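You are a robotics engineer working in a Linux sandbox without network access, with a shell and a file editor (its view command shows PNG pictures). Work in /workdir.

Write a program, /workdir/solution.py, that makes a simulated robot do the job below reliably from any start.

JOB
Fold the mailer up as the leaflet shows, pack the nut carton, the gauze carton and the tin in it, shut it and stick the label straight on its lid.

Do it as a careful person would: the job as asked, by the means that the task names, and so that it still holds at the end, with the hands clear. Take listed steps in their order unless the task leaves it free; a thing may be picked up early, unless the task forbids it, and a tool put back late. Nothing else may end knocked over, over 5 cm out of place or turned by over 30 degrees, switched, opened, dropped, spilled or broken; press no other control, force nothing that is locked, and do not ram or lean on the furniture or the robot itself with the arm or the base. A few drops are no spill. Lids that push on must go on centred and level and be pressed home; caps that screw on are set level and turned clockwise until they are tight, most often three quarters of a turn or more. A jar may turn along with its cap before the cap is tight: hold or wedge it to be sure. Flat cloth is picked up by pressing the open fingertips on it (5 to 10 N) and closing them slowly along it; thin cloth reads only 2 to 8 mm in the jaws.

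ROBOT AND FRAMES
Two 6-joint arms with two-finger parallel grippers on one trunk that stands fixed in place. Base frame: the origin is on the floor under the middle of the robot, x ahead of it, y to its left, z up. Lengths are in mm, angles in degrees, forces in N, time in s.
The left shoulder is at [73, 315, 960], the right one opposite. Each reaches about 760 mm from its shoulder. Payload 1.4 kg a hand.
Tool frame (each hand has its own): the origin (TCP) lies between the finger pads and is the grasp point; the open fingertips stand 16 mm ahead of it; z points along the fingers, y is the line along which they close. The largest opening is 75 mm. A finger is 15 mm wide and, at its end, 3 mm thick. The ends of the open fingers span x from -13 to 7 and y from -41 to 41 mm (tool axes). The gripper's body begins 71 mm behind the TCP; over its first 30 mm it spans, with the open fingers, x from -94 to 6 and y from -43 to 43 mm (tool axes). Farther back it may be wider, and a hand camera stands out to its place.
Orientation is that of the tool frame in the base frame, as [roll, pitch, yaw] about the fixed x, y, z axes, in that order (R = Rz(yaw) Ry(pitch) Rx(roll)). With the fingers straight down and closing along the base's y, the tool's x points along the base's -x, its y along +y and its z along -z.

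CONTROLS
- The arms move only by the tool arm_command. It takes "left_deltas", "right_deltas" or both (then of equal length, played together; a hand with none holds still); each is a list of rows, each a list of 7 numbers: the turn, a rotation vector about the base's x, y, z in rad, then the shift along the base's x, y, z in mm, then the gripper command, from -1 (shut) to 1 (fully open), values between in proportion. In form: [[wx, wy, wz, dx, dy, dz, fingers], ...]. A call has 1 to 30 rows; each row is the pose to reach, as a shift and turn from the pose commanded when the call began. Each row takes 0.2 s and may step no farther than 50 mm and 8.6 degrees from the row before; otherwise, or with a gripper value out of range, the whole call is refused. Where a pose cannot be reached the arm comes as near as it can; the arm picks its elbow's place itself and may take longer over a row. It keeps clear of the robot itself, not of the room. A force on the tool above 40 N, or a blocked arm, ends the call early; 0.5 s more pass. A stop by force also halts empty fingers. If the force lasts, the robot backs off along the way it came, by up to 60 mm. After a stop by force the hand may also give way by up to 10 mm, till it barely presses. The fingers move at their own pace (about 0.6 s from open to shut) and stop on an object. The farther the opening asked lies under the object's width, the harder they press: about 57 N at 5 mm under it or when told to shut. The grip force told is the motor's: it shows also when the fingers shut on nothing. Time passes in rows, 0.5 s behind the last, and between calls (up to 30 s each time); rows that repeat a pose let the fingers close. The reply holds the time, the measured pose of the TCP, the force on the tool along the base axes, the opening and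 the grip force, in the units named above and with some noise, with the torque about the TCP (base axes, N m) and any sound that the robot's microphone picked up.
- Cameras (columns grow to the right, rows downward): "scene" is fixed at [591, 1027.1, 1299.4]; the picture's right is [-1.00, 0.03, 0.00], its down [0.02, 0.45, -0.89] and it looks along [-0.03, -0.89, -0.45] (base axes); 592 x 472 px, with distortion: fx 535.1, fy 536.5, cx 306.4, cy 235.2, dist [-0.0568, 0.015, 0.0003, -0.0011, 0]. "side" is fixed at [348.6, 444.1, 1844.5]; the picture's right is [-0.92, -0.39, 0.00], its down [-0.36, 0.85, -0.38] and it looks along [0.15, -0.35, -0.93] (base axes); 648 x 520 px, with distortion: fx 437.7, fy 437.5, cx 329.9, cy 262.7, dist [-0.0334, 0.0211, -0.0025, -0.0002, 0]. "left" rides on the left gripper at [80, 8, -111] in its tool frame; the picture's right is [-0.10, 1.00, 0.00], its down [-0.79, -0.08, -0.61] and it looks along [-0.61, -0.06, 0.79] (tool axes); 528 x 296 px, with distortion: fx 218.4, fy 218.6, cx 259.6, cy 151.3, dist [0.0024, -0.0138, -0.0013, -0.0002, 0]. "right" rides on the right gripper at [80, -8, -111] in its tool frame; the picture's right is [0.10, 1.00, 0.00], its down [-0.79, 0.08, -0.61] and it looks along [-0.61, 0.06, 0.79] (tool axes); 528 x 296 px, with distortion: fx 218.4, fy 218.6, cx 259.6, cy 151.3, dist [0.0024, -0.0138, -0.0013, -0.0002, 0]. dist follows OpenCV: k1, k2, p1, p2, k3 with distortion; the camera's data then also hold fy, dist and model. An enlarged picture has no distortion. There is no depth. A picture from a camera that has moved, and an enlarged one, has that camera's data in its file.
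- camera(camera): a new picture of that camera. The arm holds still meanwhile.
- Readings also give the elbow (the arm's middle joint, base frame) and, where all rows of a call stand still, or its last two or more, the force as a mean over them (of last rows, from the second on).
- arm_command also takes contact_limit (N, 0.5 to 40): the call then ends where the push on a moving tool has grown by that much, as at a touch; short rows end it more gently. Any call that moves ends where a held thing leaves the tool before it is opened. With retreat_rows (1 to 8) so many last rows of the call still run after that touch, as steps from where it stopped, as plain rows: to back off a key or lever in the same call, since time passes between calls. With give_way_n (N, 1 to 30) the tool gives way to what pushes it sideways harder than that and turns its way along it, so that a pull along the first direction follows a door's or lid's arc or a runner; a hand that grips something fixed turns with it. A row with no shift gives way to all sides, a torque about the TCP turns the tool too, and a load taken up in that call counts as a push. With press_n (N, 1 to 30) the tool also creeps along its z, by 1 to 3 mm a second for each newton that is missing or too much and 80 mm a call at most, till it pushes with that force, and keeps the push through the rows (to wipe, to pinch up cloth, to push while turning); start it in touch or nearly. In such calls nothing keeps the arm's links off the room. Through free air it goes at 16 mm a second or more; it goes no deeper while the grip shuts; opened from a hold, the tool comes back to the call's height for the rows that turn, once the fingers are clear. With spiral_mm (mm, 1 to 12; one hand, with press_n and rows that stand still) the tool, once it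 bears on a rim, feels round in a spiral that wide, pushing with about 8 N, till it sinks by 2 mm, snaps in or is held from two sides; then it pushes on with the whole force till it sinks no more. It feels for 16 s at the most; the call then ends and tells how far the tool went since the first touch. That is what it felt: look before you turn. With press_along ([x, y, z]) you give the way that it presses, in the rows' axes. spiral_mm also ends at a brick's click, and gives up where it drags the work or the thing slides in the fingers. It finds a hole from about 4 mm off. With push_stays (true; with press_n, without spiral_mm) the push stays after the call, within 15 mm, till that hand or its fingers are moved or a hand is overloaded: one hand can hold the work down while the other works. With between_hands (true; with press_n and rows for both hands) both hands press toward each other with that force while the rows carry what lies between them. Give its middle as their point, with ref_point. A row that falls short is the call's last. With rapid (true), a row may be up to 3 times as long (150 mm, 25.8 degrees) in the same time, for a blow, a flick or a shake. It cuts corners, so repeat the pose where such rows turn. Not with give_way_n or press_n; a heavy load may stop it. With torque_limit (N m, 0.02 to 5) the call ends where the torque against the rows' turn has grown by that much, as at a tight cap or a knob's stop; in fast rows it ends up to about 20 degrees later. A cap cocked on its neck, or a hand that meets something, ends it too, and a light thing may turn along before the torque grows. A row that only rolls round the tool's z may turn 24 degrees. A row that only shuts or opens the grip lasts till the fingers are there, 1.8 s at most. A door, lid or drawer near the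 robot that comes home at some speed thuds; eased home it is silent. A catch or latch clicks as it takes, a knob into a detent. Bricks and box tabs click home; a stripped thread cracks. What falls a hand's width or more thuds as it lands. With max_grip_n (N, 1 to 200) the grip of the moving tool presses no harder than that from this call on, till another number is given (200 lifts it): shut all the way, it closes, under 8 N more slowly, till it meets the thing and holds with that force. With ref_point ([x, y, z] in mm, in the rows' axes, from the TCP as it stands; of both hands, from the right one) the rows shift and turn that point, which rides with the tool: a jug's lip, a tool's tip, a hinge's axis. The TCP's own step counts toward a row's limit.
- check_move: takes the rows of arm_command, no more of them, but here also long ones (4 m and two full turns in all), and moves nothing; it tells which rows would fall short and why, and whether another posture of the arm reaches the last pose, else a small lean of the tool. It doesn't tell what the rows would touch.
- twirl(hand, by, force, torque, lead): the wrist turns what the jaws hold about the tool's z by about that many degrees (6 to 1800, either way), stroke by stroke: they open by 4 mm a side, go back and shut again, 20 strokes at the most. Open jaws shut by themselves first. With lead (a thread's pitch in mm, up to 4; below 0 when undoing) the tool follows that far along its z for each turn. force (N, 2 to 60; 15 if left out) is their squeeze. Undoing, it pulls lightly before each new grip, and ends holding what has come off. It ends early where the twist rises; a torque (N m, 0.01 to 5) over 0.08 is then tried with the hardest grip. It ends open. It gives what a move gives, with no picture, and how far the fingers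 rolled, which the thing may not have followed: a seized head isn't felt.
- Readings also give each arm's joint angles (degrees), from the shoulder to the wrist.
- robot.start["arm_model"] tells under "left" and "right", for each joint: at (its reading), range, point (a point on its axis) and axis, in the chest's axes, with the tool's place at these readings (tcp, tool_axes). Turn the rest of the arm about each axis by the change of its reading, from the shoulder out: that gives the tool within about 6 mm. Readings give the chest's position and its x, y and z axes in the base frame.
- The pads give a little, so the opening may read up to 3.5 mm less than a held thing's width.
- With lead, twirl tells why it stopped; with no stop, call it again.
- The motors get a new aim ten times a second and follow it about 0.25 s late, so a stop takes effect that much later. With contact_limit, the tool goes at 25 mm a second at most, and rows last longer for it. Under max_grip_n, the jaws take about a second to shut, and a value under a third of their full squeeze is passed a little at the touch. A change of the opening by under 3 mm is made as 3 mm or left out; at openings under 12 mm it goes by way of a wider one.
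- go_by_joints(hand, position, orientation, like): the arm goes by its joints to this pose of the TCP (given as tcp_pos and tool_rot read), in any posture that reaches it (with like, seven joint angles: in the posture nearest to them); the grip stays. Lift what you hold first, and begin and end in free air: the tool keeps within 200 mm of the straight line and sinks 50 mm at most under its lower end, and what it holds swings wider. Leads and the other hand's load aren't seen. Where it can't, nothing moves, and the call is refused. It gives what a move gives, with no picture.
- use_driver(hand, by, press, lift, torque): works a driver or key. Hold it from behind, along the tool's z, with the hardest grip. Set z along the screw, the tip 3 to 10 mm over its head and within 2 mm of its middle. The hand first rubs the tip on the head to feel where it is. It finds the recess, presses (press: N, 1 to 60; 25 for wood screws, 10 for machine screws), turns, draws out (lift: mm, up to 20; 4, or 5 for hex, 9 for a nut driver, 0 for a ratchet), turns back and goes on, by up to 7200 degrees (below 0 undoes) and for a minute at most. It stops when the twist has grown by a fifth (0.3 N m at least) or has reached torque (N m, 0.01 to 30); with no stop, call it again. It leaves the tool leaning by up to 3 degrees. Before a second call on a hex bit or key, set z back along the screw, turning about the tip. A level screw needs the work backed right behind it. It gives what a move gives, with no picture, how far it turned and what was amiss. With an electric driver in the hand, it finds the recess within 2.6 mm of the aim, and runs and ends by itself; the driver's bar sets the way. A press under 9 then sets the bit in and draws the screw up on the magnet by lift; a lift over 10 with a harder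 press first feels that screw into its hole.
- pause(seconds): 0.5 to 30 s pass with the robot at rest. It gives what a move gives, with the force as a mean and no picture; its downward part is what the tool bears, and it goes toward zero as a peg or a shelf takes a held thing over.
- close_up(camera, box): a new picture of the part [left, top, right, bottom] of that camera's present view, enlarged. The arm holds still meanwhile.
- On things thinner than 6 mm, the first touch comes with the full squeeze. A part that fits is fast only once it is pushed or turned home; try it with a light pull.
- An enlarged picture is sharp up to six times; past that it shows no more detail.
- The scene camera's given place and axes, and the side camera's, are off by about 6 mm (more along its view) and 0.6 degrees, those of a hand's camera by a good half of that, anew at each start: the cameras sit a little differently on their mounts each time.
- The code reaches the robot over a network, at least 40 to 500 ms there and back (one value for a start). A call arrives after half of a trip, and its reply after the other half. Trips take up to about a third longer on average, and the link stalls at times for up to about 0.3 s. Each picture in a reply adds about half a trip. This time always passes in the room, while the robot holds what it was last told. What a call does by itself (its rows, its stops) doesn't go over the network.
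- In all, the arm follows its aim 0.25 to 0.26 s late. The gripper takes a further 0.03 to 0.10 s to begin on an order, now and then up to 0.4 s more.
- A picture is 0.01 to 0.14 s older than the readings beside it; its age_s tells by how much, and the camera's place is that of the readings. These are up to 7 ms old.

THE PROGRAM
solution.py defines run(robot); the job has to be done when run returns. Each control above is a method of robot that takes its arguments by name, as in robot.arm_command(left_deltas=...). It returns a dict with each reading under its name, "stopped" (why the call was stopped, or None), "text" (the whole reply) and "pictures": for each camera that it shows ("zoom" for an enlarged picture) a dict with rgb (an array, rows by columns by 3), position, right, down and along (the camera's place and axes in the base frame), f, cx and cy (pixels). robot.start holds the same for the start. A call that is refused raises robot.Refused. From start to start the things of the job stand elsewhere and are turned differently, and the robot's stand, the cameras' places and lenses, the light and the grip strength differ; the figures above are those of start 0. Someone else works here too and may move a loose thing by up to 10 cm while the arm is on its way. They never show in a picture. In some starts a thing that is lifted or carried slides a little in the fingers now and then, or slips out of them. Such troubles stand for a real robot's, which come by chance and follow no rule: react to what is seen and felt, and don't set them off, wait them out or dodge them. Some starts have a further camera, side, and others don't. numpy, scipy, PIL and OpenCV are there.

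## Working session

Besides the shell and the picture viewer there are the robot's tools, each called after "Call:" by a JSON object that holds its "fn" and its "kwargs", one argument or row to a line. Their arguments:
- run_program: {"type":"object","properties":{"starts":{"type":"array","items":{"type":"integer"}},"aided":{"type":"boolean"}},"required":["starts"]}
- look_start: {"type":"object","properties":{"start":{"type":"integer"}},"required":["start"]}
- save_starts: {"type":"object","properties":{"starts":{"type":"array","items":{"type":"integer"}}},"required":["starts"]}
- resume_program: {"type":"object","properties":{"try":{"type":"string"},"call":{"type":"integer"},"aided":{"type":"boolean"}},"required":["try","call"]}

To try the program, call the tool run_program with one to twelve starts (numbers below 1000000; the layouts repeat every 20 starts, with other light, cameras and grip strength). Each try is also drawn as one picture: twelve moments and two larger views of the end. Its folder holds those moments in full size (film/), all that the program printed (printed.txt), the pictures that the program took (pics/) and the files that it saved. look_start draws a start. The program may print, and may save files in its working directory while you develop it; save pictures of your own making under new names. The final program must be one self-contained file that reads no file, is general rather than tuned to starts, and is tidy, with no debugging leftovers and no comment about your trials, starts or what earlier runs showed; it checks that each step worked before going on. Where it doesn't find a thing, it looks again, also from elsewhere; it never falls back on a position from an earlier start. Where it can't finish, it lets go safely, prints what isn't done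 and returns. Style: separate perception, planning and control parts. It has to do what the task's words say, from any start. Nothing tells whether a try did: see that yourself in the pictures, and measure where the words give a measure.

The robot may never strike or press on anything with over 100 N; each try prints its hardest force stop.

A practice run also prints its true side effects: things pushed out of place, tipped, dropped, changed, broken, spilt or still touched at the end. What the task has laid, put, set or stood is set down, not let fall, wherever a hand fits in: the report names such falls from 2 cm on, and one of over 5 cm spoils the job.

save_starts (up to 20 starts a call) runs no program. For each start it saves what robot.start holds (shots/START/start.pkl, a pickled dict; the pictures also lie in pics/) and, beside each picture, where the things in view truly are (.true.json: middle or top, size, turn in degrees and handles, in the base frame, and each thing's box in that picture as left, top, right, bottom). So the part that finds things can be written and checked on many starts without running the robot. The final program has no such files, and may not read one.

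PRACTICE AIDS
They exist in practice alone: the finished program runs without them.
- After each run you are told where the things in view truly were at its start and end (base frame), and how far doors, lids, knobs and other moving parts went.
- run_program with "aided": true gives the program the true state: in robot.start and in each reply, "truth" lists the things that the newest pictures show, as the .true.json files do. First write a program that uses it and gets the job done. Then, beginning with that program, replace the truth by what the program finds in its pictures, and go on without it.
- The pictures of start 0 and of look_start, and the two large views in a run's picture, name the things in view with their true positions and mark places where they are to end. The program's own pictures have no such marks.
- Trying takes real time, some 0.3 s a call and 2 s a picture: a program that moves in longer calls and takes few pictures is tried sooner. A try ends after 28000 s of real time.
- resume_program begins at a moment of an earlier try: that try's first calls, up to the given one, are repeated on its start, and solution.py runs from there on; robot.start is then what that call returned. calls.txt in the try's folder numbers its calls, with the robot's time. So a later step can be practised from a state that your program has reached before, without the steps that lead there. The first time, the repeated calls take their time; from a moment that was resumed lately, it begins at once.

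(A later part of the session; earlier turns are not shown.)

View /tmp/m.jpg

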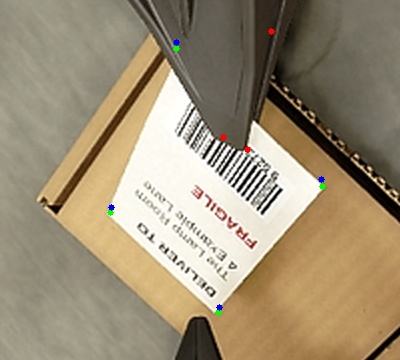

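```bash
cd /workdir; python3 - <<'E'
import collections,numpy as np
L=[l.split() for l in open('runs/079_start21/calls.txt') if l.split() and l.split()[0].isdigit()]
t=0;D=collections.defaultdict(list)
for l in L: D[l[3]].append(float(l[1])-t);t=float(l[1])
for k,v in D.items(): print(k,len(v),round(sum(v)),np.percentile(v,[10,50,90,99]).round(1))
E
ls runs/079_start21/ck_* | sed 's/.*ck_//' | tr '\n' ' '; cat fake_more.py | cut -c1-200; sed -n '1,/^class Posture/p' src/world.py | grep -n "EDGE_\|ANGLES" | cut -c1-170
```

```text
arm_command 522 1899 [ 1.4  3.2  6.7 11.8]
camera 53 29 [0.4 0.5 0.7 0.8]
close_up 169 107 [0.4 0.7 0.8 0.9]
pause 25 216 [ 3.2 10.9 11.1 11.1]
go_by_joints 1 1 [1.2 1.2 1.2 1.2]
build_left_side_528.6.pkl build_right_side_816.3.pkl centre_blank_124.7.pkl fold_wings_1632.1.pkl items_1067.3.pkl raise_long_walls_158.2.pkl shut_lid_1874.4.pkl label_2070.3.pkl Hands.check_grip=lambda *a:None
DevJob.see=lambda *a:1
S.likeness=lambda *a,**k:np.ones((2,2))
DevRig.keep=lambda *a,**k:None
_find=S.find_thing;_n={}
def ft(views,name,plane,reach,least=None):
    if reach>500: return _find(views,name,plane,reach)
    if reach==130: return JOB.true_pose(name)
    if reach==90:
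        _n[name]=_n.get(name,0)+1;return plane if _n[name]>1 else None
    return plane
S.find_thing=ft
_go=DevJob.go
def go(s,*a): globals()['JOB']=s;_go(s,*a)
DevJob.go=go
DevJob.trace=lambda s,t,h:t.startswith('FAIL') and print(t)
```

```bash
cd /workdir; python3 - <<'E'
exec(open('/tmp/sub.py').read())
# ---- world / tracker
sub('world',"self.at, self.palettes, n = {}, {}, 0","self.at, self.palettes, self.locked, n = {}, {}, {}, 0")
sub('world',"        seen &= sharp & (sample(view.mask, pixels) == 0)\n","        buried = np.array([name in self.locked and ('ear' in name or 'inner' in name) for name in PANELS])\n        seen &= sharp & ~buried[panel] & (sample(view.mask, pixels) == 0)\n")
sub('world',"    def doubt(self, crease):",'''    def lock(self, crease, angle, spread):
        """From now on a crease cannot leave this angle."""
        self.locked[crease] = angle, spread
        self.expect(crease, angle, spread)

    def doubt(self, crease):''')
sub('see','''    """For each panel, how well its cut edges show within this many mm of the model's, and over how many samples."""
''','''    """For each panel, how well its cut edges show within this many mm of the model's, and over how many samples. Once
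    the box stands, the lid's edges count only above its rim, where they cannot be taken for the walls'."""
''')
sub('see','''        *edges, seen = world.edges_in(view, frames, which)
''','''        *edges, seen = world.edges_in(view, frames, which)
        seen &= ~of_lid | (edges[0][:, 2] > TABLE + 81)
''')
sub('see','''[EDGE_PANEL]
    for view in views:
        *edges''','''[EDGE_PANEL]
    of_lid = np.isin(list(PANELS), carried_by('lid'))[EDGE_PANEL[which]] & ('back' in world.locked)
    for view in views:
        *edges''')
sub('see',"        world.expect(name, None, np.hypot(world.doubt(name), 1.0))","        world.expect(name, *world.locked.get(name, (None, np.hypot(world.doubt(name), 1.0))))")
sub('see',"                if name in searched or set(poor) & {name, *TELLTALES.get(name, ())}:","                if name not in world.locked and (name in searched or set(poor) & {name, *TELLTALES.get(name, ())}):")
sub('see',"        for name, angle in folds.items():\n            world.expect(name, angle, min(","        for name in folds.keys() - world.locked.keys():\n            angle = folds[name]\n            world.expect(name, angle, min(")
# ---- rolling
put('plan','rolling','''
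def rolling(world, tag):
    """One finger rolls the inner wall of a raised side flap over and down; if it has been rolled before, the other finger
    first rights the outer wall. The last goals have the double wall between the fingers, the palm on its ridge, and
    the hand clear of it."""
    k, G, inward = ACROSS[tag], world.ground, (-ACROSS[tag], 0)
    outer, _, inner = creases = [name + tag for name in ('outer', 'top', 'inner')]
    touch, shut = (*creases, 'front_ear' + tag, 'back_ear' + tag), dict.fromkeys(creases, 90)
    now = min(world.folds[outer], 85)
    begun = [now, *(np.clip(world.folds[name], 0, 70) for name in creases[1:])]

    def righting(angle, R):
        frames, outside = world.panels(**{outer: angle}), np.sign(k * G[:3, 0] @ R[:, 1])
        pose = behind(frames[outer], outer, (k * 159, -10), inward, 14, R, outside)
        if pose is None or apply(inverse(frames[inner]) @ pose, TIP - (0, outside * 75, 0))[2] > -2:
            return []
        goal = Goal(pose @ frame(p=(0, -outside * 37.5, 0)), 75, (angle > now) * frames[outer][:3, 2], {outer: angle}, touch)
        off = [Goal(goal.pose @ frame(p=(0, 4 * outside, -back)), 75, touch=touch) for back in (60, 0)]
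        return off * (angle == now) + [goal]

    def turning_over(total, R):
        folds = {name: np.clip(total - 90 * i - sum(begun[i + 1:]), begun[i], 90) for i, name in enumerate(creases)}
        F, across = world.panels(**folds)[inner], k * G[:3, 0] @ R[:, 1]
        pose = behind(F, inner, (k * 233, -10), inward, 25, R, -np.sign(across))
        if pose is None or (total > 215 and abs(across) < 0.99):
            return []
        gap = np.clip(99 - k * apply(inverse(G) @ pose, TIP)[0], 0, 75) if total > 100 else 0
        force = np.interp(total, (90, 120, 150), (1, 3.5, 2)) * (total > sum(begun))
        goal = Goal(pose @ frame(p=(0, np.sign(across) * gap / 2, 0)), gap, force * F[:3, 2], folds, touch)
        return [goal] if force else leaving(goal, F, inward, 25, 20)[::-1] + [goal]

    def straddling(R):
        seated = placed(R, apply(G, (k * 84.8, -33, 75)), PALM)
        height = apply(seated, foremost(R, -UP))[2] - TABLE
        if abs(G[:3, 0] @ R[:, 1]) < 0.99 or R[2, 0] > -0.4:
            return []
        return [Goal(pose, gap, folds=shut, touch=touch, snug=snug) for pose, gap, snug in
                ((frame(p=max(4, 24 - height) * UP) @ seated, 34, 4), (seated, 9, 8), (seated @ frame(p=-100 * UP), 34, 0))]
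    turns = fan(facing(G[:3, :3] @ (0, .6, -1), G[:3, 0]), range(-54, 55, 9), range(-24, 25, 6), (0,), (.2, .5, 0))
    if sum(world.folds[name] for name in creases) > 255:
        return turns, lambda R: straddling(R)[-1:] + straddling(R)
    rise = np.linspace(now, 90, int((90 - now) / 13) + 2).tolist()
    stages = [partial(righting, a) if sum(begun[1:]) > 50 else partial(turning_over, sum([a] + begun[1:])) for a in rise]
    stages += [partial(turning_over, total) for total in np.linspace(105, 250, 11) if total > 95 + sum(begun[1:])]
    return turns, stages + [straddling]
''')
sub('plan',"FINGER_BACK = vec(-14, 0, 1)","FINGER_BACK, PALM = vec(-14, 0, 1), vec(6, 0, -56)")
sub('plan',"track = (-37, 90), (-21, 55), (-26, 40), (-31, 25), (-35, 10)","track = (-37, 90), (-16, 55), (-20, 40), (-27, 25), (-31, 10)")
put('job','roll','''
    def roll(self, hand, tag):
        """Roll a side wall, pinch it while rising, so that its tabs glide over the base, and press them home."""
        rig, world, work = self.rig, self.world, self.plan(hand, rolling(self.world, tag))
        deep, seated = work[-3].pose, work[-2].pose
        self.travel(hand, work[0])
        rig.sounds.clear()
        rig.move({hand: work[1:-2]}, speed=5)
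        self.trace('roll', hand)
        rig.move({hand: [Goal(deep, 28), Goal(frame(p=7 * UP) @ deep, 9, 3 * UP)]}, speed=0.8, dwell=4, max_grip_n=200)
        self.trace(f'pinch {rig.opening(hand)}', hand)
        for force in 8, 16, 22, 28:
            rig.move({hand: [Goal(frame(p=-force / 2 * UP) @ seated, 9, -force / 2 * UP)]}, speed=3, dwell=2)
            self.trace(f'palm {len(rig.sounds)}', hand)
            if rig.sounds.count('click') > 1:
                break
        for name, angle in SIDE_WALL.items():
            if rig.sounds.count('click') > 1:
                world.lock(name + tag, angle, 0.5)
            else:
                world.expect(name + tag, angle, 8)
        rig.move({hand: [seated]})
        self.release(hand, 100)
''')
sub('job',"FLAP_STATES =","SIDE_WALL = {'outer': 89.7, 'top': 82, 'inner': 97.5, 'front_ear': 89.5, 'back_ear': 89.5}\nFLAP_STATES =")
# ---- holding as a dict
sub('job',"Planner(self.world), set()","Planner(self.world), {}")
sub('job',"speed=5)\n        self.holding.add(hand)","speed=5)\n        self.holding[hand] = 'down'")
sub('job',"speed=10)\n        self.holding.discard(hand)","speed=10)\n        del self.holding[hand]")
sub('job',"(3, 2)\n        self.holding.add(hand)","(3, 2)\n        self.holding[hand] = wall")
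sub('job',"        self.holding.discard(hand)\n","        if self.holding.get(hand) in GRIPS:\n            self.world.expect(self.holding[hand], None, 4)\n        self.holding.pop(hand, None)\n")
sub('job',"self.holding = {hand}","self.holding = {hand: 'flap'}")
sub('job',"        self.holding.add(hand)\n        for dip","        self.holding[hand] = 'label'\n        for dip")
sub('job',"        self.holding.remove(hand)\n","        del self.holding[hand]\n")
sub('job',"kept, todo, moves, reason = set(self.holding), list(attempts), 0, ''","todo, moves, reason = list(attempts), 0, ''")
sub('job',"sorted(set(HANDS) - kept, key","sorted(HANDS, key")
put('job','carry','''
    def carry(self, hand, place, *later):
        """Grip the front wall, so that the mailer can go through the later states, and carry it to this place."""
        upright, near = dict(tilt=0, front=88), self.near(place, 16, 7)()
        there = upright if near else dict(upright, place=tuple(place))
        self.grasp(hand, 'front', [upright, there] + [{**there, **state} for state in later])
        if not near:
            self.shift(hand, flat_frame(*place))
''')
put('job','bring','''
    def free_hands(self):
        if self.holding:
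            for hand in list(self.holding):
                self.release(hand)
            self.look()

    def bring(self, place, mm=16, degrees=7):
        """Bring the mailer back to this place if it has strayed from it."""
        def move(which):
            if self.world.folds['front'] < 40:
                return self.drag_home()
            hand = sorted(HANDS, key=lambda h: -SIDE[h] * (self.world.ground[1, 3] + place[1] + 60))[which]
            self.carry(hand, place)
            self.release(hand)
        self.until(self.near(place, mm, degrees), 'the mailer does not come into reach', *(partial(move, i) for i in (0, 0, 1, 0)))
''')
put('job','fold_in','''
    def fold_in(self, hand, name, angle, ready):
        self.until(self.past(name, 72), f'the {name} does not stay folded',
                   *(partial(self.turn, hand, name, angle + more) for more in (0, 4, 8, 8)), ready=ready)
''')
put('job','grasp_wall','''
    def keep_wall(self, hand, wall, place, *later):
        """See to it that this hand grips a wall, with the mailer near this place."""
        def gripped():
            return self.holding.get(hand) == wall and self.rig.opening(hand) > 1

        def attempt(first):
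            self.free_hands()
            if wall == 'back' or not first:
                self.bring(place, 30, 10)
            if wall == 'front':
                self.carry(hand, place, *later)
            else:
                self.grasp(hand, wall, [dict(tilt=0, back=89)])
        self.until(gripped, f'the {wall} wall is not gripped', *(partial(attempt, first) for first in (True, False, False)))
''')
put('job','lock_side','''
    def build_side(self, hand, tag, place):
        """The back wall is held while its ear is folded, unless the other side already braces it."""
        front = partial(self.keep_wall, OTHER[hand], 'front', place, dict(roll=-14 * ACROSS[tag]))
        back = partial(self.keep_wall, OTHER[hand], 'back', place)
        self.fold_in(hand, 'back_ear' + tag, 153, front if self.world.locked else back)
        self.fold_in(hand, 'front_ear' + tag, 151, front)
        self.until(self.past('outer' + tag, 30), 'the side flap does not rise', *[partial(self.raise_flap, hand, tag)] * 4, ready=front)
        self.until(lambda: 'outer' + tag in self.world.locked, 'the side wall does not click home',
                   *[partial(self.roll, hand, tag)] * 4, ready=back)
''')
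put('job','build_left_side','''
    def build_left_side(self):
        self.build_side('left', 'L', self.home)
        self.world.lock('tilt', 0, 0.5)
        self.free_hands()
''')
put('job','build_right_side','''
    def build_right_side(self):
        y = np.clip(self.planner.solids['feeder'][:, 1].max() + 335, self.home[1], self.home[1] + 120)
        self.build_side('right', 'R', (HOME[0], y, -92))
        for wall in 'front', 'back':
            self.world.lock(wall, 89, 2)
        self.free_hands()
''')
sub('job',"        self.world.expect('outer' + tag, 48)\n","        self.world.expect('outer' + tag, 48)\n        self.release(other)\n")
put('job','fold_wings','''
    def fold_wings(self):
        for hand, name in ('right', 'wingR'), ('left', 'wingL'):
            self.fold_in(hand, name, 150, partial(self.keep_wall, OTHER[hand], 'front', BOX_PLACE))
        self.free_hands()
''')
sub('job',"self.bring(BOX_PLACE + (0, aside, 0), 20 if aside else 60)","self.bring(BOX_PLACE + (0, aside, 0), 25)")
sub('dev',"j.planner.laden=r.extra['laden']","j.planner.laden=r.extra['laden']\n    if type(j.holding)==set: j.holding=dict.fromkeys(j.holding,'back')")
E
cat > /tmp/e.py <<'E'
LOUD=True
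@guarded
def run(robot):
    j=resumed(robot);rig=j.rig;hand='left'
    work=j.plan(hand,rolling(j.world,'L'));j.travel(hand,work[0]);rig.move({hand:work[1:-2]},speed=5);j.trace('roll',hand)
    rig.move({hand:[work[-1]]},speed=8);j.trace('out',hand)
    for n in SIDE_WALL: j.world.expect(n+'L',90,8)
    j.look();j.go('build_left_side','build_left_side')
E
./mk2.sh 079_start26:look12 079_start28:look14 < /tmp/e.py
python3 - <<'E'
from lib import *
import glob
for run,n,h,t in ('079_start28',14,'left','L'),('079_start28',15,'left','L'),('079_start26',13,'left','L'):
    d=[d for d in load(f'runs/{run}/views.pkl') if d['tag']==f'look{n}'][0];w,vs=reload(d);track_mailer(w,vs,d['former']);P=Planner(w);w.expect('back',89);w.expect('lid',2)
    t0=time.time();c,g=P.choose(h,*rolling(w,t),P.arm_cloud(OTHER[h],w.tool(vs[0].postures[OTHER[h]]),2));print(round(c,2),round(time.time()-t0))
    print(*[f'{apply(inverse(w.ground)@a.pose,TIP).round()}{(inverse(w.ground)@a.pose)[:2,2]}{a.gap:.0f}' for a in (g if n==15 else g[-4:])])
E
```

```text
resume 079_start26 call ['247', '711.5', 's'] 711.5
resume 079_start28 call ['274', '706.6', 's'] 706.6
0.42 0
[-81.  -7.  36.][-0.   0.6]35 [-85.  14.  27.][-0.   0.6]34 [-85.  14.  20.][-0.   0.6]9 [-85. -46. 100.][-0.   0.6]34Traceback (most recent call last):
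  File "<stdin>", line 5, in <module>
  File "/workdir/lib.py", line 2694, in _why
    try: return _choose(s,hand,options,path,arms,**k)
                ~~~~~~~^^^^^^^^^^^^^^^^^^^^^^^^^^^^^^
  File "/workdir/lib.py", line 944, in choose
    return self.chain(hand, options, path, arms)
           ~~~~~~~~~~^^^^^^^^^^^^^^^^^^^^^^^^^^^
  File "/workdir/lib.py", line 973, in chain
    more = stages[stage](turns[i][1])
  File "/workdir/lib.py", line 1248, in righting
    return off * (angle == now) + [goal]
           ~~~~^~~~~~~~~~~~~~~~
TypeError: can't multiply sequence by non-int of type 'numpy.bool'
```

```bash
cd /workdir; python3 - <<'E'
exec(open('/tmp/sub.py').read())
sub('plan',"return off * (angle == now) + [goal]","return [goal] if angle > now else off + [goal]")
E
./mk2.sh 079_start26:look12 079_start28:look14 < /tmp/e.py
cat > /tmp/t.py <<'E'
from lib import *
import glob
for run,n,h,t in ('079_start28',15,'left','L'),('079_start26',13,'left','L'):
    d=[d for d in load(f'runs/{run}/views.pkl') if d['tag']==f'look{n}'][0];w,vs=reload(d);track_mailer(w,vs,d['former']);P=Planner(w);w.expect('back',89);w.expect('lid',2)
    t0=time.time();c,g=P.choose(h,*rolling(w,t),P.arm_cloud(OTHER[h],w.tool(vs[0].postures[OTHER[h]]),2));print(round(c,2),round(time.time()-t0))
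    print(*[f'{apply(inverse(w.ground)@a.pose,TIP).round()}{(inverse(w.ground)@a.pose)[:2,2]}{a.gap:.0f}' for a in (g if n==15 else g[-4:])])
E
python3 - < /tmp/t.py 2>&1 | tail -8
```

```text
resume 079_start26 call ['247', '711.5', 's'] 711.5
resume 079_start28 call ['274', '706.6', 's'] 706.6
0.96 0
[-155.  -40.   98.][0.8 0.2]75 [-106.  -27.   65.][0.8 0.2]75 [-104.  -29.   68.][0.8 0.2]75 [-89. -27.  72.][0.7 0.3]75 [-73. -24.  73.][0.6 0.4]75 [-61. -19.  78.][0.6 0.5]75 [-70.  -2.  55.][0.3 0.7]56 [-73.  -6.  51.][0.  0.6]51 [-77.  -6.  42.][0.  0.6]44 [-81.  -7.  36.][0.  0.6]35 [-85.  14.  27.][0.  0.6]34 [-85.  14.  20.][0.  0.6]9 [-85. -46. 100.][0.  0.6]34
1.59 0
[-85. -46. 100.][-0.   0.6]34 [-85.  14.  27.][-0.   0.6]34 [-85.  14.  20.][-0.   0.6]9 [-85. -46. 100.][-0.   0.6]34
```

```bash
cd /workdir; sed -i "s/j.look();j.go.*/j.look();j.until(lambda:'outerL' in j.world.locked,'x',*[partial(j.roll,hand,'L')]*2,ready=partial(j.keep_wall,'right','back',j.home));j.world.lock('tilt',0,.5);j.free_hands();j.ck('build_right_side');j.go('build_right_side','build_right_side');j.ck('pack_items')/; s/^LOUD=True//" /tmp/e.py; ./mk2.sh 079_start26:look12 079_start28:look14 < /tmp/e.py
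```

```text
resume 079_start26 call ['247', '711.5', 's'] 711.5
resume 079_start28 call ['274', '706.6', 's'] 706.6
```

Call:
{"fn": "resume_program", "kwargs": {
  "try": "079_start28",
  "call": 274,
  "aided": true
}}

```text
start 28: the program ran to its end; ended at 737 s after 10 calls; force stops 0; side effects: parcel lid is still touched; parcel flap is still touched; parcel right dust is still touched; picture: runs/084_start28/film.png
truly, at the start (base frame, mm): mailer middle [471.0, 37.0, 741.0], turned -31.0 degrees; nut carton middle [529.0, 402.0, 758.0], turned 39.0 degrees; mailer inside top [473.0, 41.0, 743.0], turned -31.0 degrees; gauze carton middle [481.0, 460.0, 758.0], turned 39.0 degrees; tin middle [432.0, 520.0, 758.0], turned 39.0 degrees; label middle [523.0, -256.0, 815.0], turned -121.0 degrees; label feeder middle [558.0, -278.0, 777.0], turned -121.0 degrees; order parts board middle [481.0, 460.0, 745.0], turned 39.0 degrees; mailer right front ear middle [520.0, -94.0, 741.0], turned to -0.0 degrees (shut 90.0, open 0.0); mailer front wall middle [426.0, -40.0, 741.0], turned to 0.0 degrees (shut 90.0, open 0.0)
truly, at the end (base frame, mm): mailer middle [368.0, 2.0, 742.0], turned -91.0 degrees; nut carton middle [529.0, 402.0, 758.0], turned 39.0 degrees; mailer inside top [372.0, 2.0, 743.0], turned -91.0 degrees; gauze carton middle [481.0, 460.0, 758.0], turned 39.0 degrees; tin middle [432.0, 520.0, 758.0], turned 39.0 degrees; label middle [523.0, -256.0, 815.0], turned -121.0 degrees; mailer right lid wing middle [432.0, -103.0, 863.0], turned to 1.0 degrees (shut 90.0, open 0.0); mailer tuck flap middle [437.0, 0.0, 948.0], turned to 0.6 degrees (shut 90.0, open 0.0); mailer lid middle [435.0, 0.0, 864.0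], turned to 8.0 degrees (shut 90.0, open 0.0); mailer right back ear middle [425.0, -108.0, 775.0], turned to -1.2 degrees (shut 90.0, open 0.0); mailer back wall middle [428.0, 0.0, 777.0], turned to 80.3 degrees (shut 90.0, open 0.0); mailer left lid wing middle [437.0, 104.0, 863.0], turned to 0.0 degrees (shut 90.0, open 0.0); mailer right outer wall middle [365.0, -122.0, 742.0], turned to 0.2 degrees (shut 90.0, open 0.0); mailer right front ear middle [305.0, -106.0, 775.0], turned to -8.2 degrees (shut 90.0, open 0.0); mailer front wall middle [311.0, 3.0, 777.0], turned to 85.3 degrees (shut 90.0, open 0.0); mailer right wall top middle [364.0, -161.0, 742.0], turned to 1.1 degrees (shut 90.0, open 0.0)
truly, parts that move: mailer right front ear turns from 90 (shut) to 0 (open) degrees: -0 at the start, -8.2 to -0 on the way, -8.2 at the end; mailer front wall turns from 90 (shut) to 0 (open) degrees: 0 at the start, 0 to 85.5 on the way, 85.3 at the end; mailer right lid wing turns from 90 (shut) to 0 (open) degrees: 1.1 at the start, 1 to 1.1 on the way, 1 at the end; mailer tuck flap turns from 90 (shut) to 0 (open) degrees: 0.6 at the start, 0.6 to 0.6 on the way, 0.6 at the end; mailer lid turns from 90 (shut) to 0 (open) degrees: 8.7 at the start, 8 to 8.7 on the way, 8 at the end; mailer right back ear turns from 90 (shut) to 0 (open) degrees: -1.2 at the start, -1.2 to -1.2 on the way, -1.2 at the end; mailer back wall turns from 90 (shut) to 0 (open) degrees: 79.3 at the start, 79.3 to 80.3 on the way, 80.3 at the end; mailer left lid wing turns from 90 (shut) to 0 (open) degrees: 0 at the start, 0 to 0 on the way, 0 at the end
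EXC AttributeError("'DevJob' object has no attribute 'merit'") trace:2646
```

```bash
cd /workdir; ./lg.sh 084_start28 | cut -c1-150
```

```text
roll l[-77. 9.5 24.7] e[-7.8 0.8 -0.7] F[-0. -3. 2.] M[-3. 7. 2.] -0 0 iL=85 oL=89 tL=71 feL=91 beL=89 lid=9 B=80
out l[-84.2 -47.9 99.3] e[-0.6 -1.9 -1.9] F[2. 3. -0.] M[-5. 6. 2.] 1 0 iL=44 tL=40 oL=50
look9 fit 0.56 2s [362.   2. -91.] feL=-16 beL=15 oL=52 tL=39 iL=45 | [0. 0.] -1
   the left hand gets no farther than stage 0 of its stroke 10
EXC AttributeError("'DevJob' object has no attribute 'merit'") trace:2646
```

```bash
cd /workdir; python3 - <<'E'
exec(open('/tmp/sub.py').read())
sub('plan',"TIP - (0, outside * 75, 0))[2] > -2:","TIP - (0, outside * 54, 0))[2] > 18:")
sub('plan',"-outside * 37.5, 0)), 75, (angle","-outside * 27, 0)), 54, (angle")
sub('plan',"4 * outside, -back)), 75,","4 * outside, -back)), 54,")
sub('dev',"nlook=0;","nlook=0;merit=0;")
E
./mk2.sh 079_start26:look12 079_start28:look14 < /tmp/e.py; sed -i "s/('079_start26',13,/('084_start28',9,/; s/n==15/n==9/" /tmp/t.py; python3 - < /tmp/t.py 2>&1 | tail -3
```

```text
resume 079_start26 call ['247', '711.5', 's'] 711.5
resume 079_start28 call ['274', '706.6', 's'] 706.6
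[-81.  -7.  36.][0.  0.6]35 [-85.  14.  27.][0.  0.6]34 [-85.  14.  20.][0.  0.6]9 [-85. -46. 100.][0.  0.6]34
0.84 0
[-161.  -41.   88.][0.8 0.3]54 [-112.  -23.   58.][0.8 0.3]54 [-110.  -24.   60.][0.8 0.3]54 [-96. -23.  65.][0.7 0.4]54 [-82. -20.  68.][0.6 0.4]54 [-70. -16.  72.][0.6 0.5]54 [-66.  -0.  61.][0.4 0.6]59 [-69.  -2.  53.][0.3 0.7]57 [-73.  -6.  49.][0.  0.6]52 [-77.  -6.  42.][0.  0.6]44 [-81.  -6.  36.][0.  0.6]35 [-85.  14.  27.][0.  0.6]34 [-85.  14.  20.][0.  0.6]9 [-85. -46. 100.][0.  0.6]34
```

Call:
{"fn": "resume_program", "kwargs": {
  "try": "079_start28",
  "call": 274,
  "aided": true
}}

```text
start 28: the program ran to its end; ended at 1030 s after 131 calls; force stops 0; side effects: none; picture: runs/085_start28/film.png
truly, at the start (base frame, mm): mailer middle [471.0, 37.0, 741.0], turned -31.0 degrees; nut carton middle [529.0, 402.0, 758.0], turned 39.0 degrees; mailer inside top [473.0, 41.0, 743.0], turned -31.0 degrees; gauze carton middle [481.0, 460.0, 758.0], turned 39.0 degrees; tin middle [432.0, 520.0, 758.0], turned 39.0 degrees; label middle [523.0, -256.0, 815.0], turned -121.0 degrees; label feeder middle [558.0, -278.0, 777.0], turned -121.0 degrees; order parts board middle [481.0, 460.0, 745.0], turned 39.0 degrees; mailer right front ear middle [520.0, -94.0, 741.0], turned to -0.0 degrees (shut 90.0, open 0.0); mailer front wall middle [426.0, -40.0, 741.0], turned to 0.0 degrees (shut 90.0, open 0.0)
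truly, at the end (base frame, mm): mailer middle [389.0, 128.0, 741.0], turned -91.0 degrees; nut carton middle [529.0, 402.0, 758.0], turned 39.0 degrees; mailer inside top [393.0, 128.0, 743.0], turned -91.0 degrees; gauze carton middle [481.0, 460.0, 758.0], turned 39.0 degrees; tin middle [432.0, 520.0, 758.0], turned 39.0 degrees; label middle [523.0, -256.0, 815.0], turned -121.0 degrees; mailer tuck flap middle [441.0, 127.0, 949.0], turned to 0.5 degrees (shut 90.0, open 0.0); mailer left lid wing middle [443.0, 231.0, 864.0], turned to 0.0 degrees (shut 90.0, open 0.0); mailer left wall top middle [390.0, 213.0, 813.0], turned to 79.2 degrees (shut 90.0, open 0.0); mailer right lid wing middle [441.0, 24.0, 864.0], turned to 0.9 degrees (shut 90.0, open 0.0); mailer lid middle [442.0, 127.0, 865.0], turned to 1.2 degrees (shut 90.0, open 0.0); mailer left front ear middle [360.0, 213.0, 776.0], turned to 89.5 degrees (shut 90.0, open 0.0); mailer right wall top middle [388.0, 43.0, 813.0], turned to 80.8 degrees (shut 90.0, open 0.0); mailer left inner wall middle [390.0, 209.0, 779.0], turned to 100.1 degrees (shut 90.0, open 0.0); mailer left outer wall middle [390.0, 216.0, 777.0], turned to 89.7 degrees (shut 90.0, open 0.0); mailer front wall middle [335.0, 128.0, 777.0], turned to 89.6 degrees (shut 90.0, open 0.0)
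truly, parts that move: mailer right front ear turns from 90 (shut) to 0 (open) degrees: -0 at the start, -8.2 to 159 on the way, 89.5 at the end; mailer front wall turns from 90 (shut) to 0 (open) degrees: 0 at the start, 0 to 89.9 on the way, 89.6 at the end; mailer right lid wing turns from 90 (shut) to 0 (open) degrees: 1.1 at the start, 0.9 to 1.1 on the way, 0.9 at the end; mailer tuck flap turns from 90 (shut) to 0 (open) degrees: 0.6 at the start, 0.5 to 0.6 on the way, 0.5 at the end; mailer lid turns from 90 (shut) to 0 (open) degrees: 8.7 at the start, 0.4 to 8.7 on the way, 1.2 at the end; mailer right back ear turns from 90 (shut) to 0 (open) degrees: -1.2 at the start, -1.2 to 163.2 on the way, 89.5 at the end; mailer back wall turns from 90 (shut) to 0 (open) degrees: 79.3 at the start, 79.3 to 89.7 on the way, 89.7 at the end; mailer left lid wing turns from 90 (shut) to 0 (open) degrees: 0 at the start, 0 to 0 on the way, 0 at the end
```

```bash
cd /workdir; ./lg.sh 085_start28 | cut -c1-150
```

```text
roll l[-76.9 9.9 24.8] e[-7.9 0.4 -0.8] F[-0. -4. 2.] M[-3. 6. 2.] -0 0 iL=85 oL=89 tL=70 beL=89 feL=91 lid=9 B=80
out l[-84.8 -48.2 99.3] e[-0. -1.7 -1.9] F[2. 3. -1.] M[-5. 5. 2.] 1 0 iL=44 tL=41 oL=50
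look9 fit 0.56 2s [362.   2. -91.] feL=-15 beL=14 oL=52 tL=39 iL=45 | [1. 0.] -1
roll l[-78.5 9.2 23.7] e[-6.3 1.1 0.3] F[-0. -4. 2.] M[-1. 6. 2.] -0 0 iL=86 oL=89 tL=72 lid=7
   ! stopped in row 11 (left hand): the held thing left the tool
pinch 9.3 l[-85.9 16.3 37. ] e[1.1 -6. -6. ] F[1. 0. -3.] M[-1. 6. 6.] -0 4 iL=111 tL=69 B=85
palm 0 l[-83.9 15.3 18.7] e[-0.9 -5. -5.2] F[-2. -0. 10.] M[-2. 7. 1.] -1 0 iL=108 tL=72 B=82
palm 0 l[-84.1 14.6 12.8] e[-0.7 -4.3 -3.4] F[-1. 1. 13.] M[-2. 7. 1.] -1 0 iL=105 tL=75
palm 0 l[-84. 14.2 12.1] e[-0.8 -3.9 -5.6] F[-2. -0. 19.] M[-2. 7. 1.] -1 0 iL=103 tL=77
   ! heard: click, click
palm 2 l[-84.7 12.7 10.4] e[-0.1 -2.4 -6.9] F[-2. -1. 25.] M[-2. 7. 1.] -1 0 iL=100 tL=80 lid=6 F=87
look10 fit 0.60 0s [362.   3. -91.] B=87 lid=2 feL=90 beL=90 oL=90 tL=82 iL=98 | [ 0. -0.] -1
look11 fit 0.60 3s [363.   4. -91.] | [1. 1.] -1
== build_right_side 235s cpu 7s
grip 2.5 l[-41.3 -56.7 40.3] e[-0.5 1.4 -1.2] F[1. 3. -1.] M[-0. 1. 2.] 0 0 B=88 lid=1
   moved mailer [367.0, 2.0, 742.0] [386.0, 122.0, 742.0] -91.0 -91.0
look12 fit 0.61 0s [380. 121. -91.] | [ 0. -0.] -1
peak r[49.8 33.4 32.8] e[3.2 -1.9 -1.5] F[3. -2. 1.] M[-1. 6. 2.] -1 0 beR=160
look13 fit 0.60 1s [380. 121. -91.] beR=95 | [-0. -1.] 0
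peak r[63.2 -28.9 30.6] e[-0.6 -0.5 2.3] F[3. -2. 1.] M[-3. 8. 2.] 1 0
look14 fit 0.60 1s [382. 122. -90.] feR=96 | [-0. -1.] 0
lifted l[-57.2 -48.4 49.8] e[2.5 -2.7 1.2] F[1. -2. 1.] M[-7. 9. 24.] -1 15 feR=95
under r[186.6 -16.1 59.9] e[0.7 -0.9 0. ] F[0. -1. -3.] M[-6. 9. 25.] -1 15 oR=2
look15 fit 0.60 1s [383. 126. -91.] oR=46 | [-0. -0.] 0
grip 2.2 l[-61. 55.5 153.3] e[0.2 -0.6 0.5] F[1. -4. -0.] M[-1. 6. 2.] -0 0
look16 fit 0.61 0s [383. 126. -90.] | [ 0. -1.] -1
roll r[73.8 9.2 27.6] e[11. 1.1 -3.6] F[2. -4. 3.] M[-1. 6. 1.] 0 0 iR=53 oR=89 tR=98 beR=90 feR=90
pinch 9.9 r[84.2 10.9 29.9] e[0.6 -0.6 1.1] F[1. -1. -4.] M[-1. 7. 2.] 0 0 iR=110 tR=69
palm 0 r[84.1 12.1 22.6] e[0.7 -1.8 -9.1] F[2. -3. 12.] M[-1. 7. 1.] 0 0
   ! heard: click, click
palm 2 r[84.4 11.6 10.3] e[0.4 -1.3 -0.8] F[0. -1. 14.] M[-1. 7. 1.] 0 0 iR=100 tR=81
look17 fit 0.60 0s [383. 127. -91.] feR=90 beR=90 oR=90 tR=82 iR=98 | [ 0. -1.] 0
look18 fit 0.60 1s [383. 126. -90.] | [ 0. -1.] 0
```

```bash
cd /workdir; python3 - <<'E'
exec(open('/tmp/sub.py').read())
put('see','Looks','''
class Looks:
    """A thing's looks: a white patch of this size amid a hue, which weights on the logarithms of red, green and blue
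    and an offset tell. The hue fills a body of this outline and height; one without height is a mere surround."""

    def __init__(self, patch, hue, outline, height, yaws):
        self.patch, self.hue, self.outline, self.height, self.yaws = rectangle(*patch), vec(*hue), outline, height, yaws

    def marks(self, view, pixels):
        """How much each pixel has the hue, and how white it is."""
        colour = sample(view.colour, pixels)
        hue, white = np.log(colour + 0.1) @ self.hue[:3] + self.hue[3], np.minimum((colour.min(-1) - 0.9) / 0.4, 1)
        if not self.height:
            white *= 1 - sample(view.card, pixels)
        return [np.float32(np.clip(mark, 0, 1)) for mark in (hue / 0.3, white)]

    def stencils(self, yaw, foot, cell, half):
        """Weights for the two marks on a map of the top's plane, on which the foot shows shifted this far."""
        def drawn(points):
            hull = cv2.convexHull(np.round(16 * (points[:, ::-1] / cell + half)).astype(np.int32))
            return cv2.fillConvexPoly(np.zeros((2 * half + 1,) * 2, np.uint8), hull, 1, shift=4)

        def rim(area, width):
            return (cv2.distanceTransform(area, cv2.DIST_L2, 3) * cell < width) & (area > 0)

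        def contrast(area, whole, width):
            ring = rim(1 - whole, width)
            return np.float32(area / area.sum() - ring / max(ring.sum(), 1))
        top, patch = (outline @ rot(UP, yaw)[:2, :2].T for outline in (self.outline, self.patch))
        body, patch = drawn(np.vstack([top, top + foot])), drawn(patch)
        return contrast(body > patch, body, self.height / 2), contrast(rim(patch, 5), patch, 4.5) * self.patch.any()
''')
sub('see',"(1, -2, 1, -0.35)","(1, -2, 1, -0.1)")
sub('see',"range(-90, 90, 10))}","range(-90, 90, 10)),\n          'peeled label': Looks((60, 85), (0, 0, 0, 1), rectangle(70, 95), 0, range(-90, 90, 6))}")
sub('see',"looks.marks(sample(view.colour, pixels))","looks.marks(view, pixels)")
sub('job',"for name in THINGS:","for name in *ITEMS, 'label':")
E
./mk.sh < /dev/null; cat > /tmp/th2.py <<'E'
from lib import *
import glob,sys
for f in sorted(glob.glob('runs/079*/views.pkl')):
    D=load(f);d=D[0];w,vs=reload(d);vs=vs[:8];st=int(f.split('start')[1].split('/')[0]);T=pickle.load(open('truths.pkl','rb'))[st%20];o=f'{st} '
    for n in (*ITEMS,'label'):
        lv=LABEL_LEVEL if n=='label' else TABLE+BOARD;tr=[0];fa=[0]
        for v in vs:
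            p=find_thing([v],n,flat_frame(480,0,-90,lv),570,-1);(tr if np.linalg.norm(p[:2,3]-T[n]['centre'][:2])<30 else fa).append(DevJob.merit)
        o+=f'{n[:3]} {sorted(tr)[-2:]}/{max(fa)} '
    print(o)
    for d in D:
        if d['tag']!='peer': continue
        w,vs=reload(d);v=vs[0]
        if np.linalg.norm(apply(inverse(w.ground),v.pose[:3,3])[:2])>120: continue
        o='   '
        for n,lv in [(n,3) for n in ITEMS]+[('peeled label',72)]:
            p=find_thing([v],n,w.ground@frame(p=lv*UP),90,-1);t=d['truth'].get(n.split('peeled ')[-1]);ok=t and np.linalg.norm(p[:2,3]-t['centre'][:2])<15
            o+=f"{n[:3]}{'+' if ok else ' '}{DevJob.merit} "
        print(o)
E
python3 - < /tmp/th2.py
```

```text
20 gau [0.4, 0.47]/0.12 tin [0.85, 0.85]/0.28 nut [1.01, 1.13]/0.01 lab [0.8, 0.8]/0.27 
   gau 0.0 tin 0.0 nut 0.0 pee 0.07 
   gau+0.4 tin 0.0 nut 0.0 pee 0.2 
   gau+0.46 tin 0.0 nut 0.0 pee 0.21 
   gau+0.39 tin+0.1 nut 0.0 pee 0.23 
   gau+0.76 tin+0.69 nut 0.0 pee 0.16 
   gau+0.38 tin+0.2 nut 0.0 pee 0.22 
   gau+0.76 tin+0.68 nut 0.0 pee 0.16 
   gau+0.16 tin+0.1 nut 0.0 pee 0.19 
   gau+0.75 tin+0.43 nut 0.0 pee 0.16 
   gau+0.19 tin+0.07 nut 0.0 pee 0.19 
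   gau+0.28 tin+0.68 nut 0.0 pee 0.2 
   gau+0.26 tin+0.69 nut 0.0 pee 0.2 
   gau+0.32 tin+0.13 nut+0.09 pee 0.42 
   gau+0.37 tin+0.23 nut+0.1 pee 0.4 
   gau 0.0 tin+0.53 nut+0.04 pee 0.08 
   gau 0.0 tin 0.01 nut 0.0 pee 0.18 
   gau 0.0 tin+0.5 nut+0.15 pee 0.09 
   gau 0.0 tin+0.55 nut+0.11 pee+0.06 
   gau 0.0 tin+0.58 nut+0.07 pee+0.06 
   gau 0.0 tin+0.57 nut+0.09 pee+0.06 
21 gau [0.53, 0.91]/0.02 tin [0.86, 0.87]/0.14 nut [0.98, 1.16]/0.02 lab [0.65, 0.8]/0.3 
   gau 0.03 tin 0.01 nut 0.0 pee 0.18 
   gau+0.67 tin 0.01 nut 0.0 pee 0.19 
   gau+0.69 tin 0.01 nut 0.0 pee 0.2 
   gau+0.58 tin+0.27 nut 0.0 pee 0.26 
   gau+0.87 tin+0.77 nut 0.0 pee 0.16 
   gau+0.61 tin+0.33 nut 0.0 pee 0.25 
   gau+0.89 tin+0.77 nut 0.0 pee 0.16 
   gau+0.62 tin+0.36 nut 0.0 pee 0.25 
   gau+0.65 tin+0.38 nut 0.0 pee 0.26 
   gau+0.62 tin+0.41 nut 0.0 pee 0.19 
   gau+0.62 tin+0.41 nut 0.0 pee 0.19 
   gau+0.57 tin+0.41 nut+0.19 pee 0.37 
   gau 0.0 tin 0.01 nut 0.0 pee 0.18 
   gau 0.0 tin 0.06 nut 0.0 pee 0.38 
   gau 0.0 tin+0.03 nut 0.01 pee+0.92 
   gau 0.0 tin+0.04 nut 0.0 pee+0.93 
22 gau [0.69, 0.94]/0.05 tin [0.76, 0.89]/0.11 nut [0.89, 1.15]/0.1 lab [0.76, 0.87]/0.27 
23 gau [0.5, 0.58]/0.01 tin [0.82, 0.83]/0.06 nut [0.69, 1.29]/0.02 lab [0.58, 0.85]/0.37 
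26 gau [0.65, 0.69]/0.2 tin [0.82, 0.84]/0.07 nut [1.2, 1.27]/0.01 lab [0.82, 0.83]/0.28 
28 gau [0.34, 0.46]/0.06 tin [0.82, 0.83]/0.13 nut [0.87, 1.12]/0 lab [0.72, 0.8]/0.25 
```

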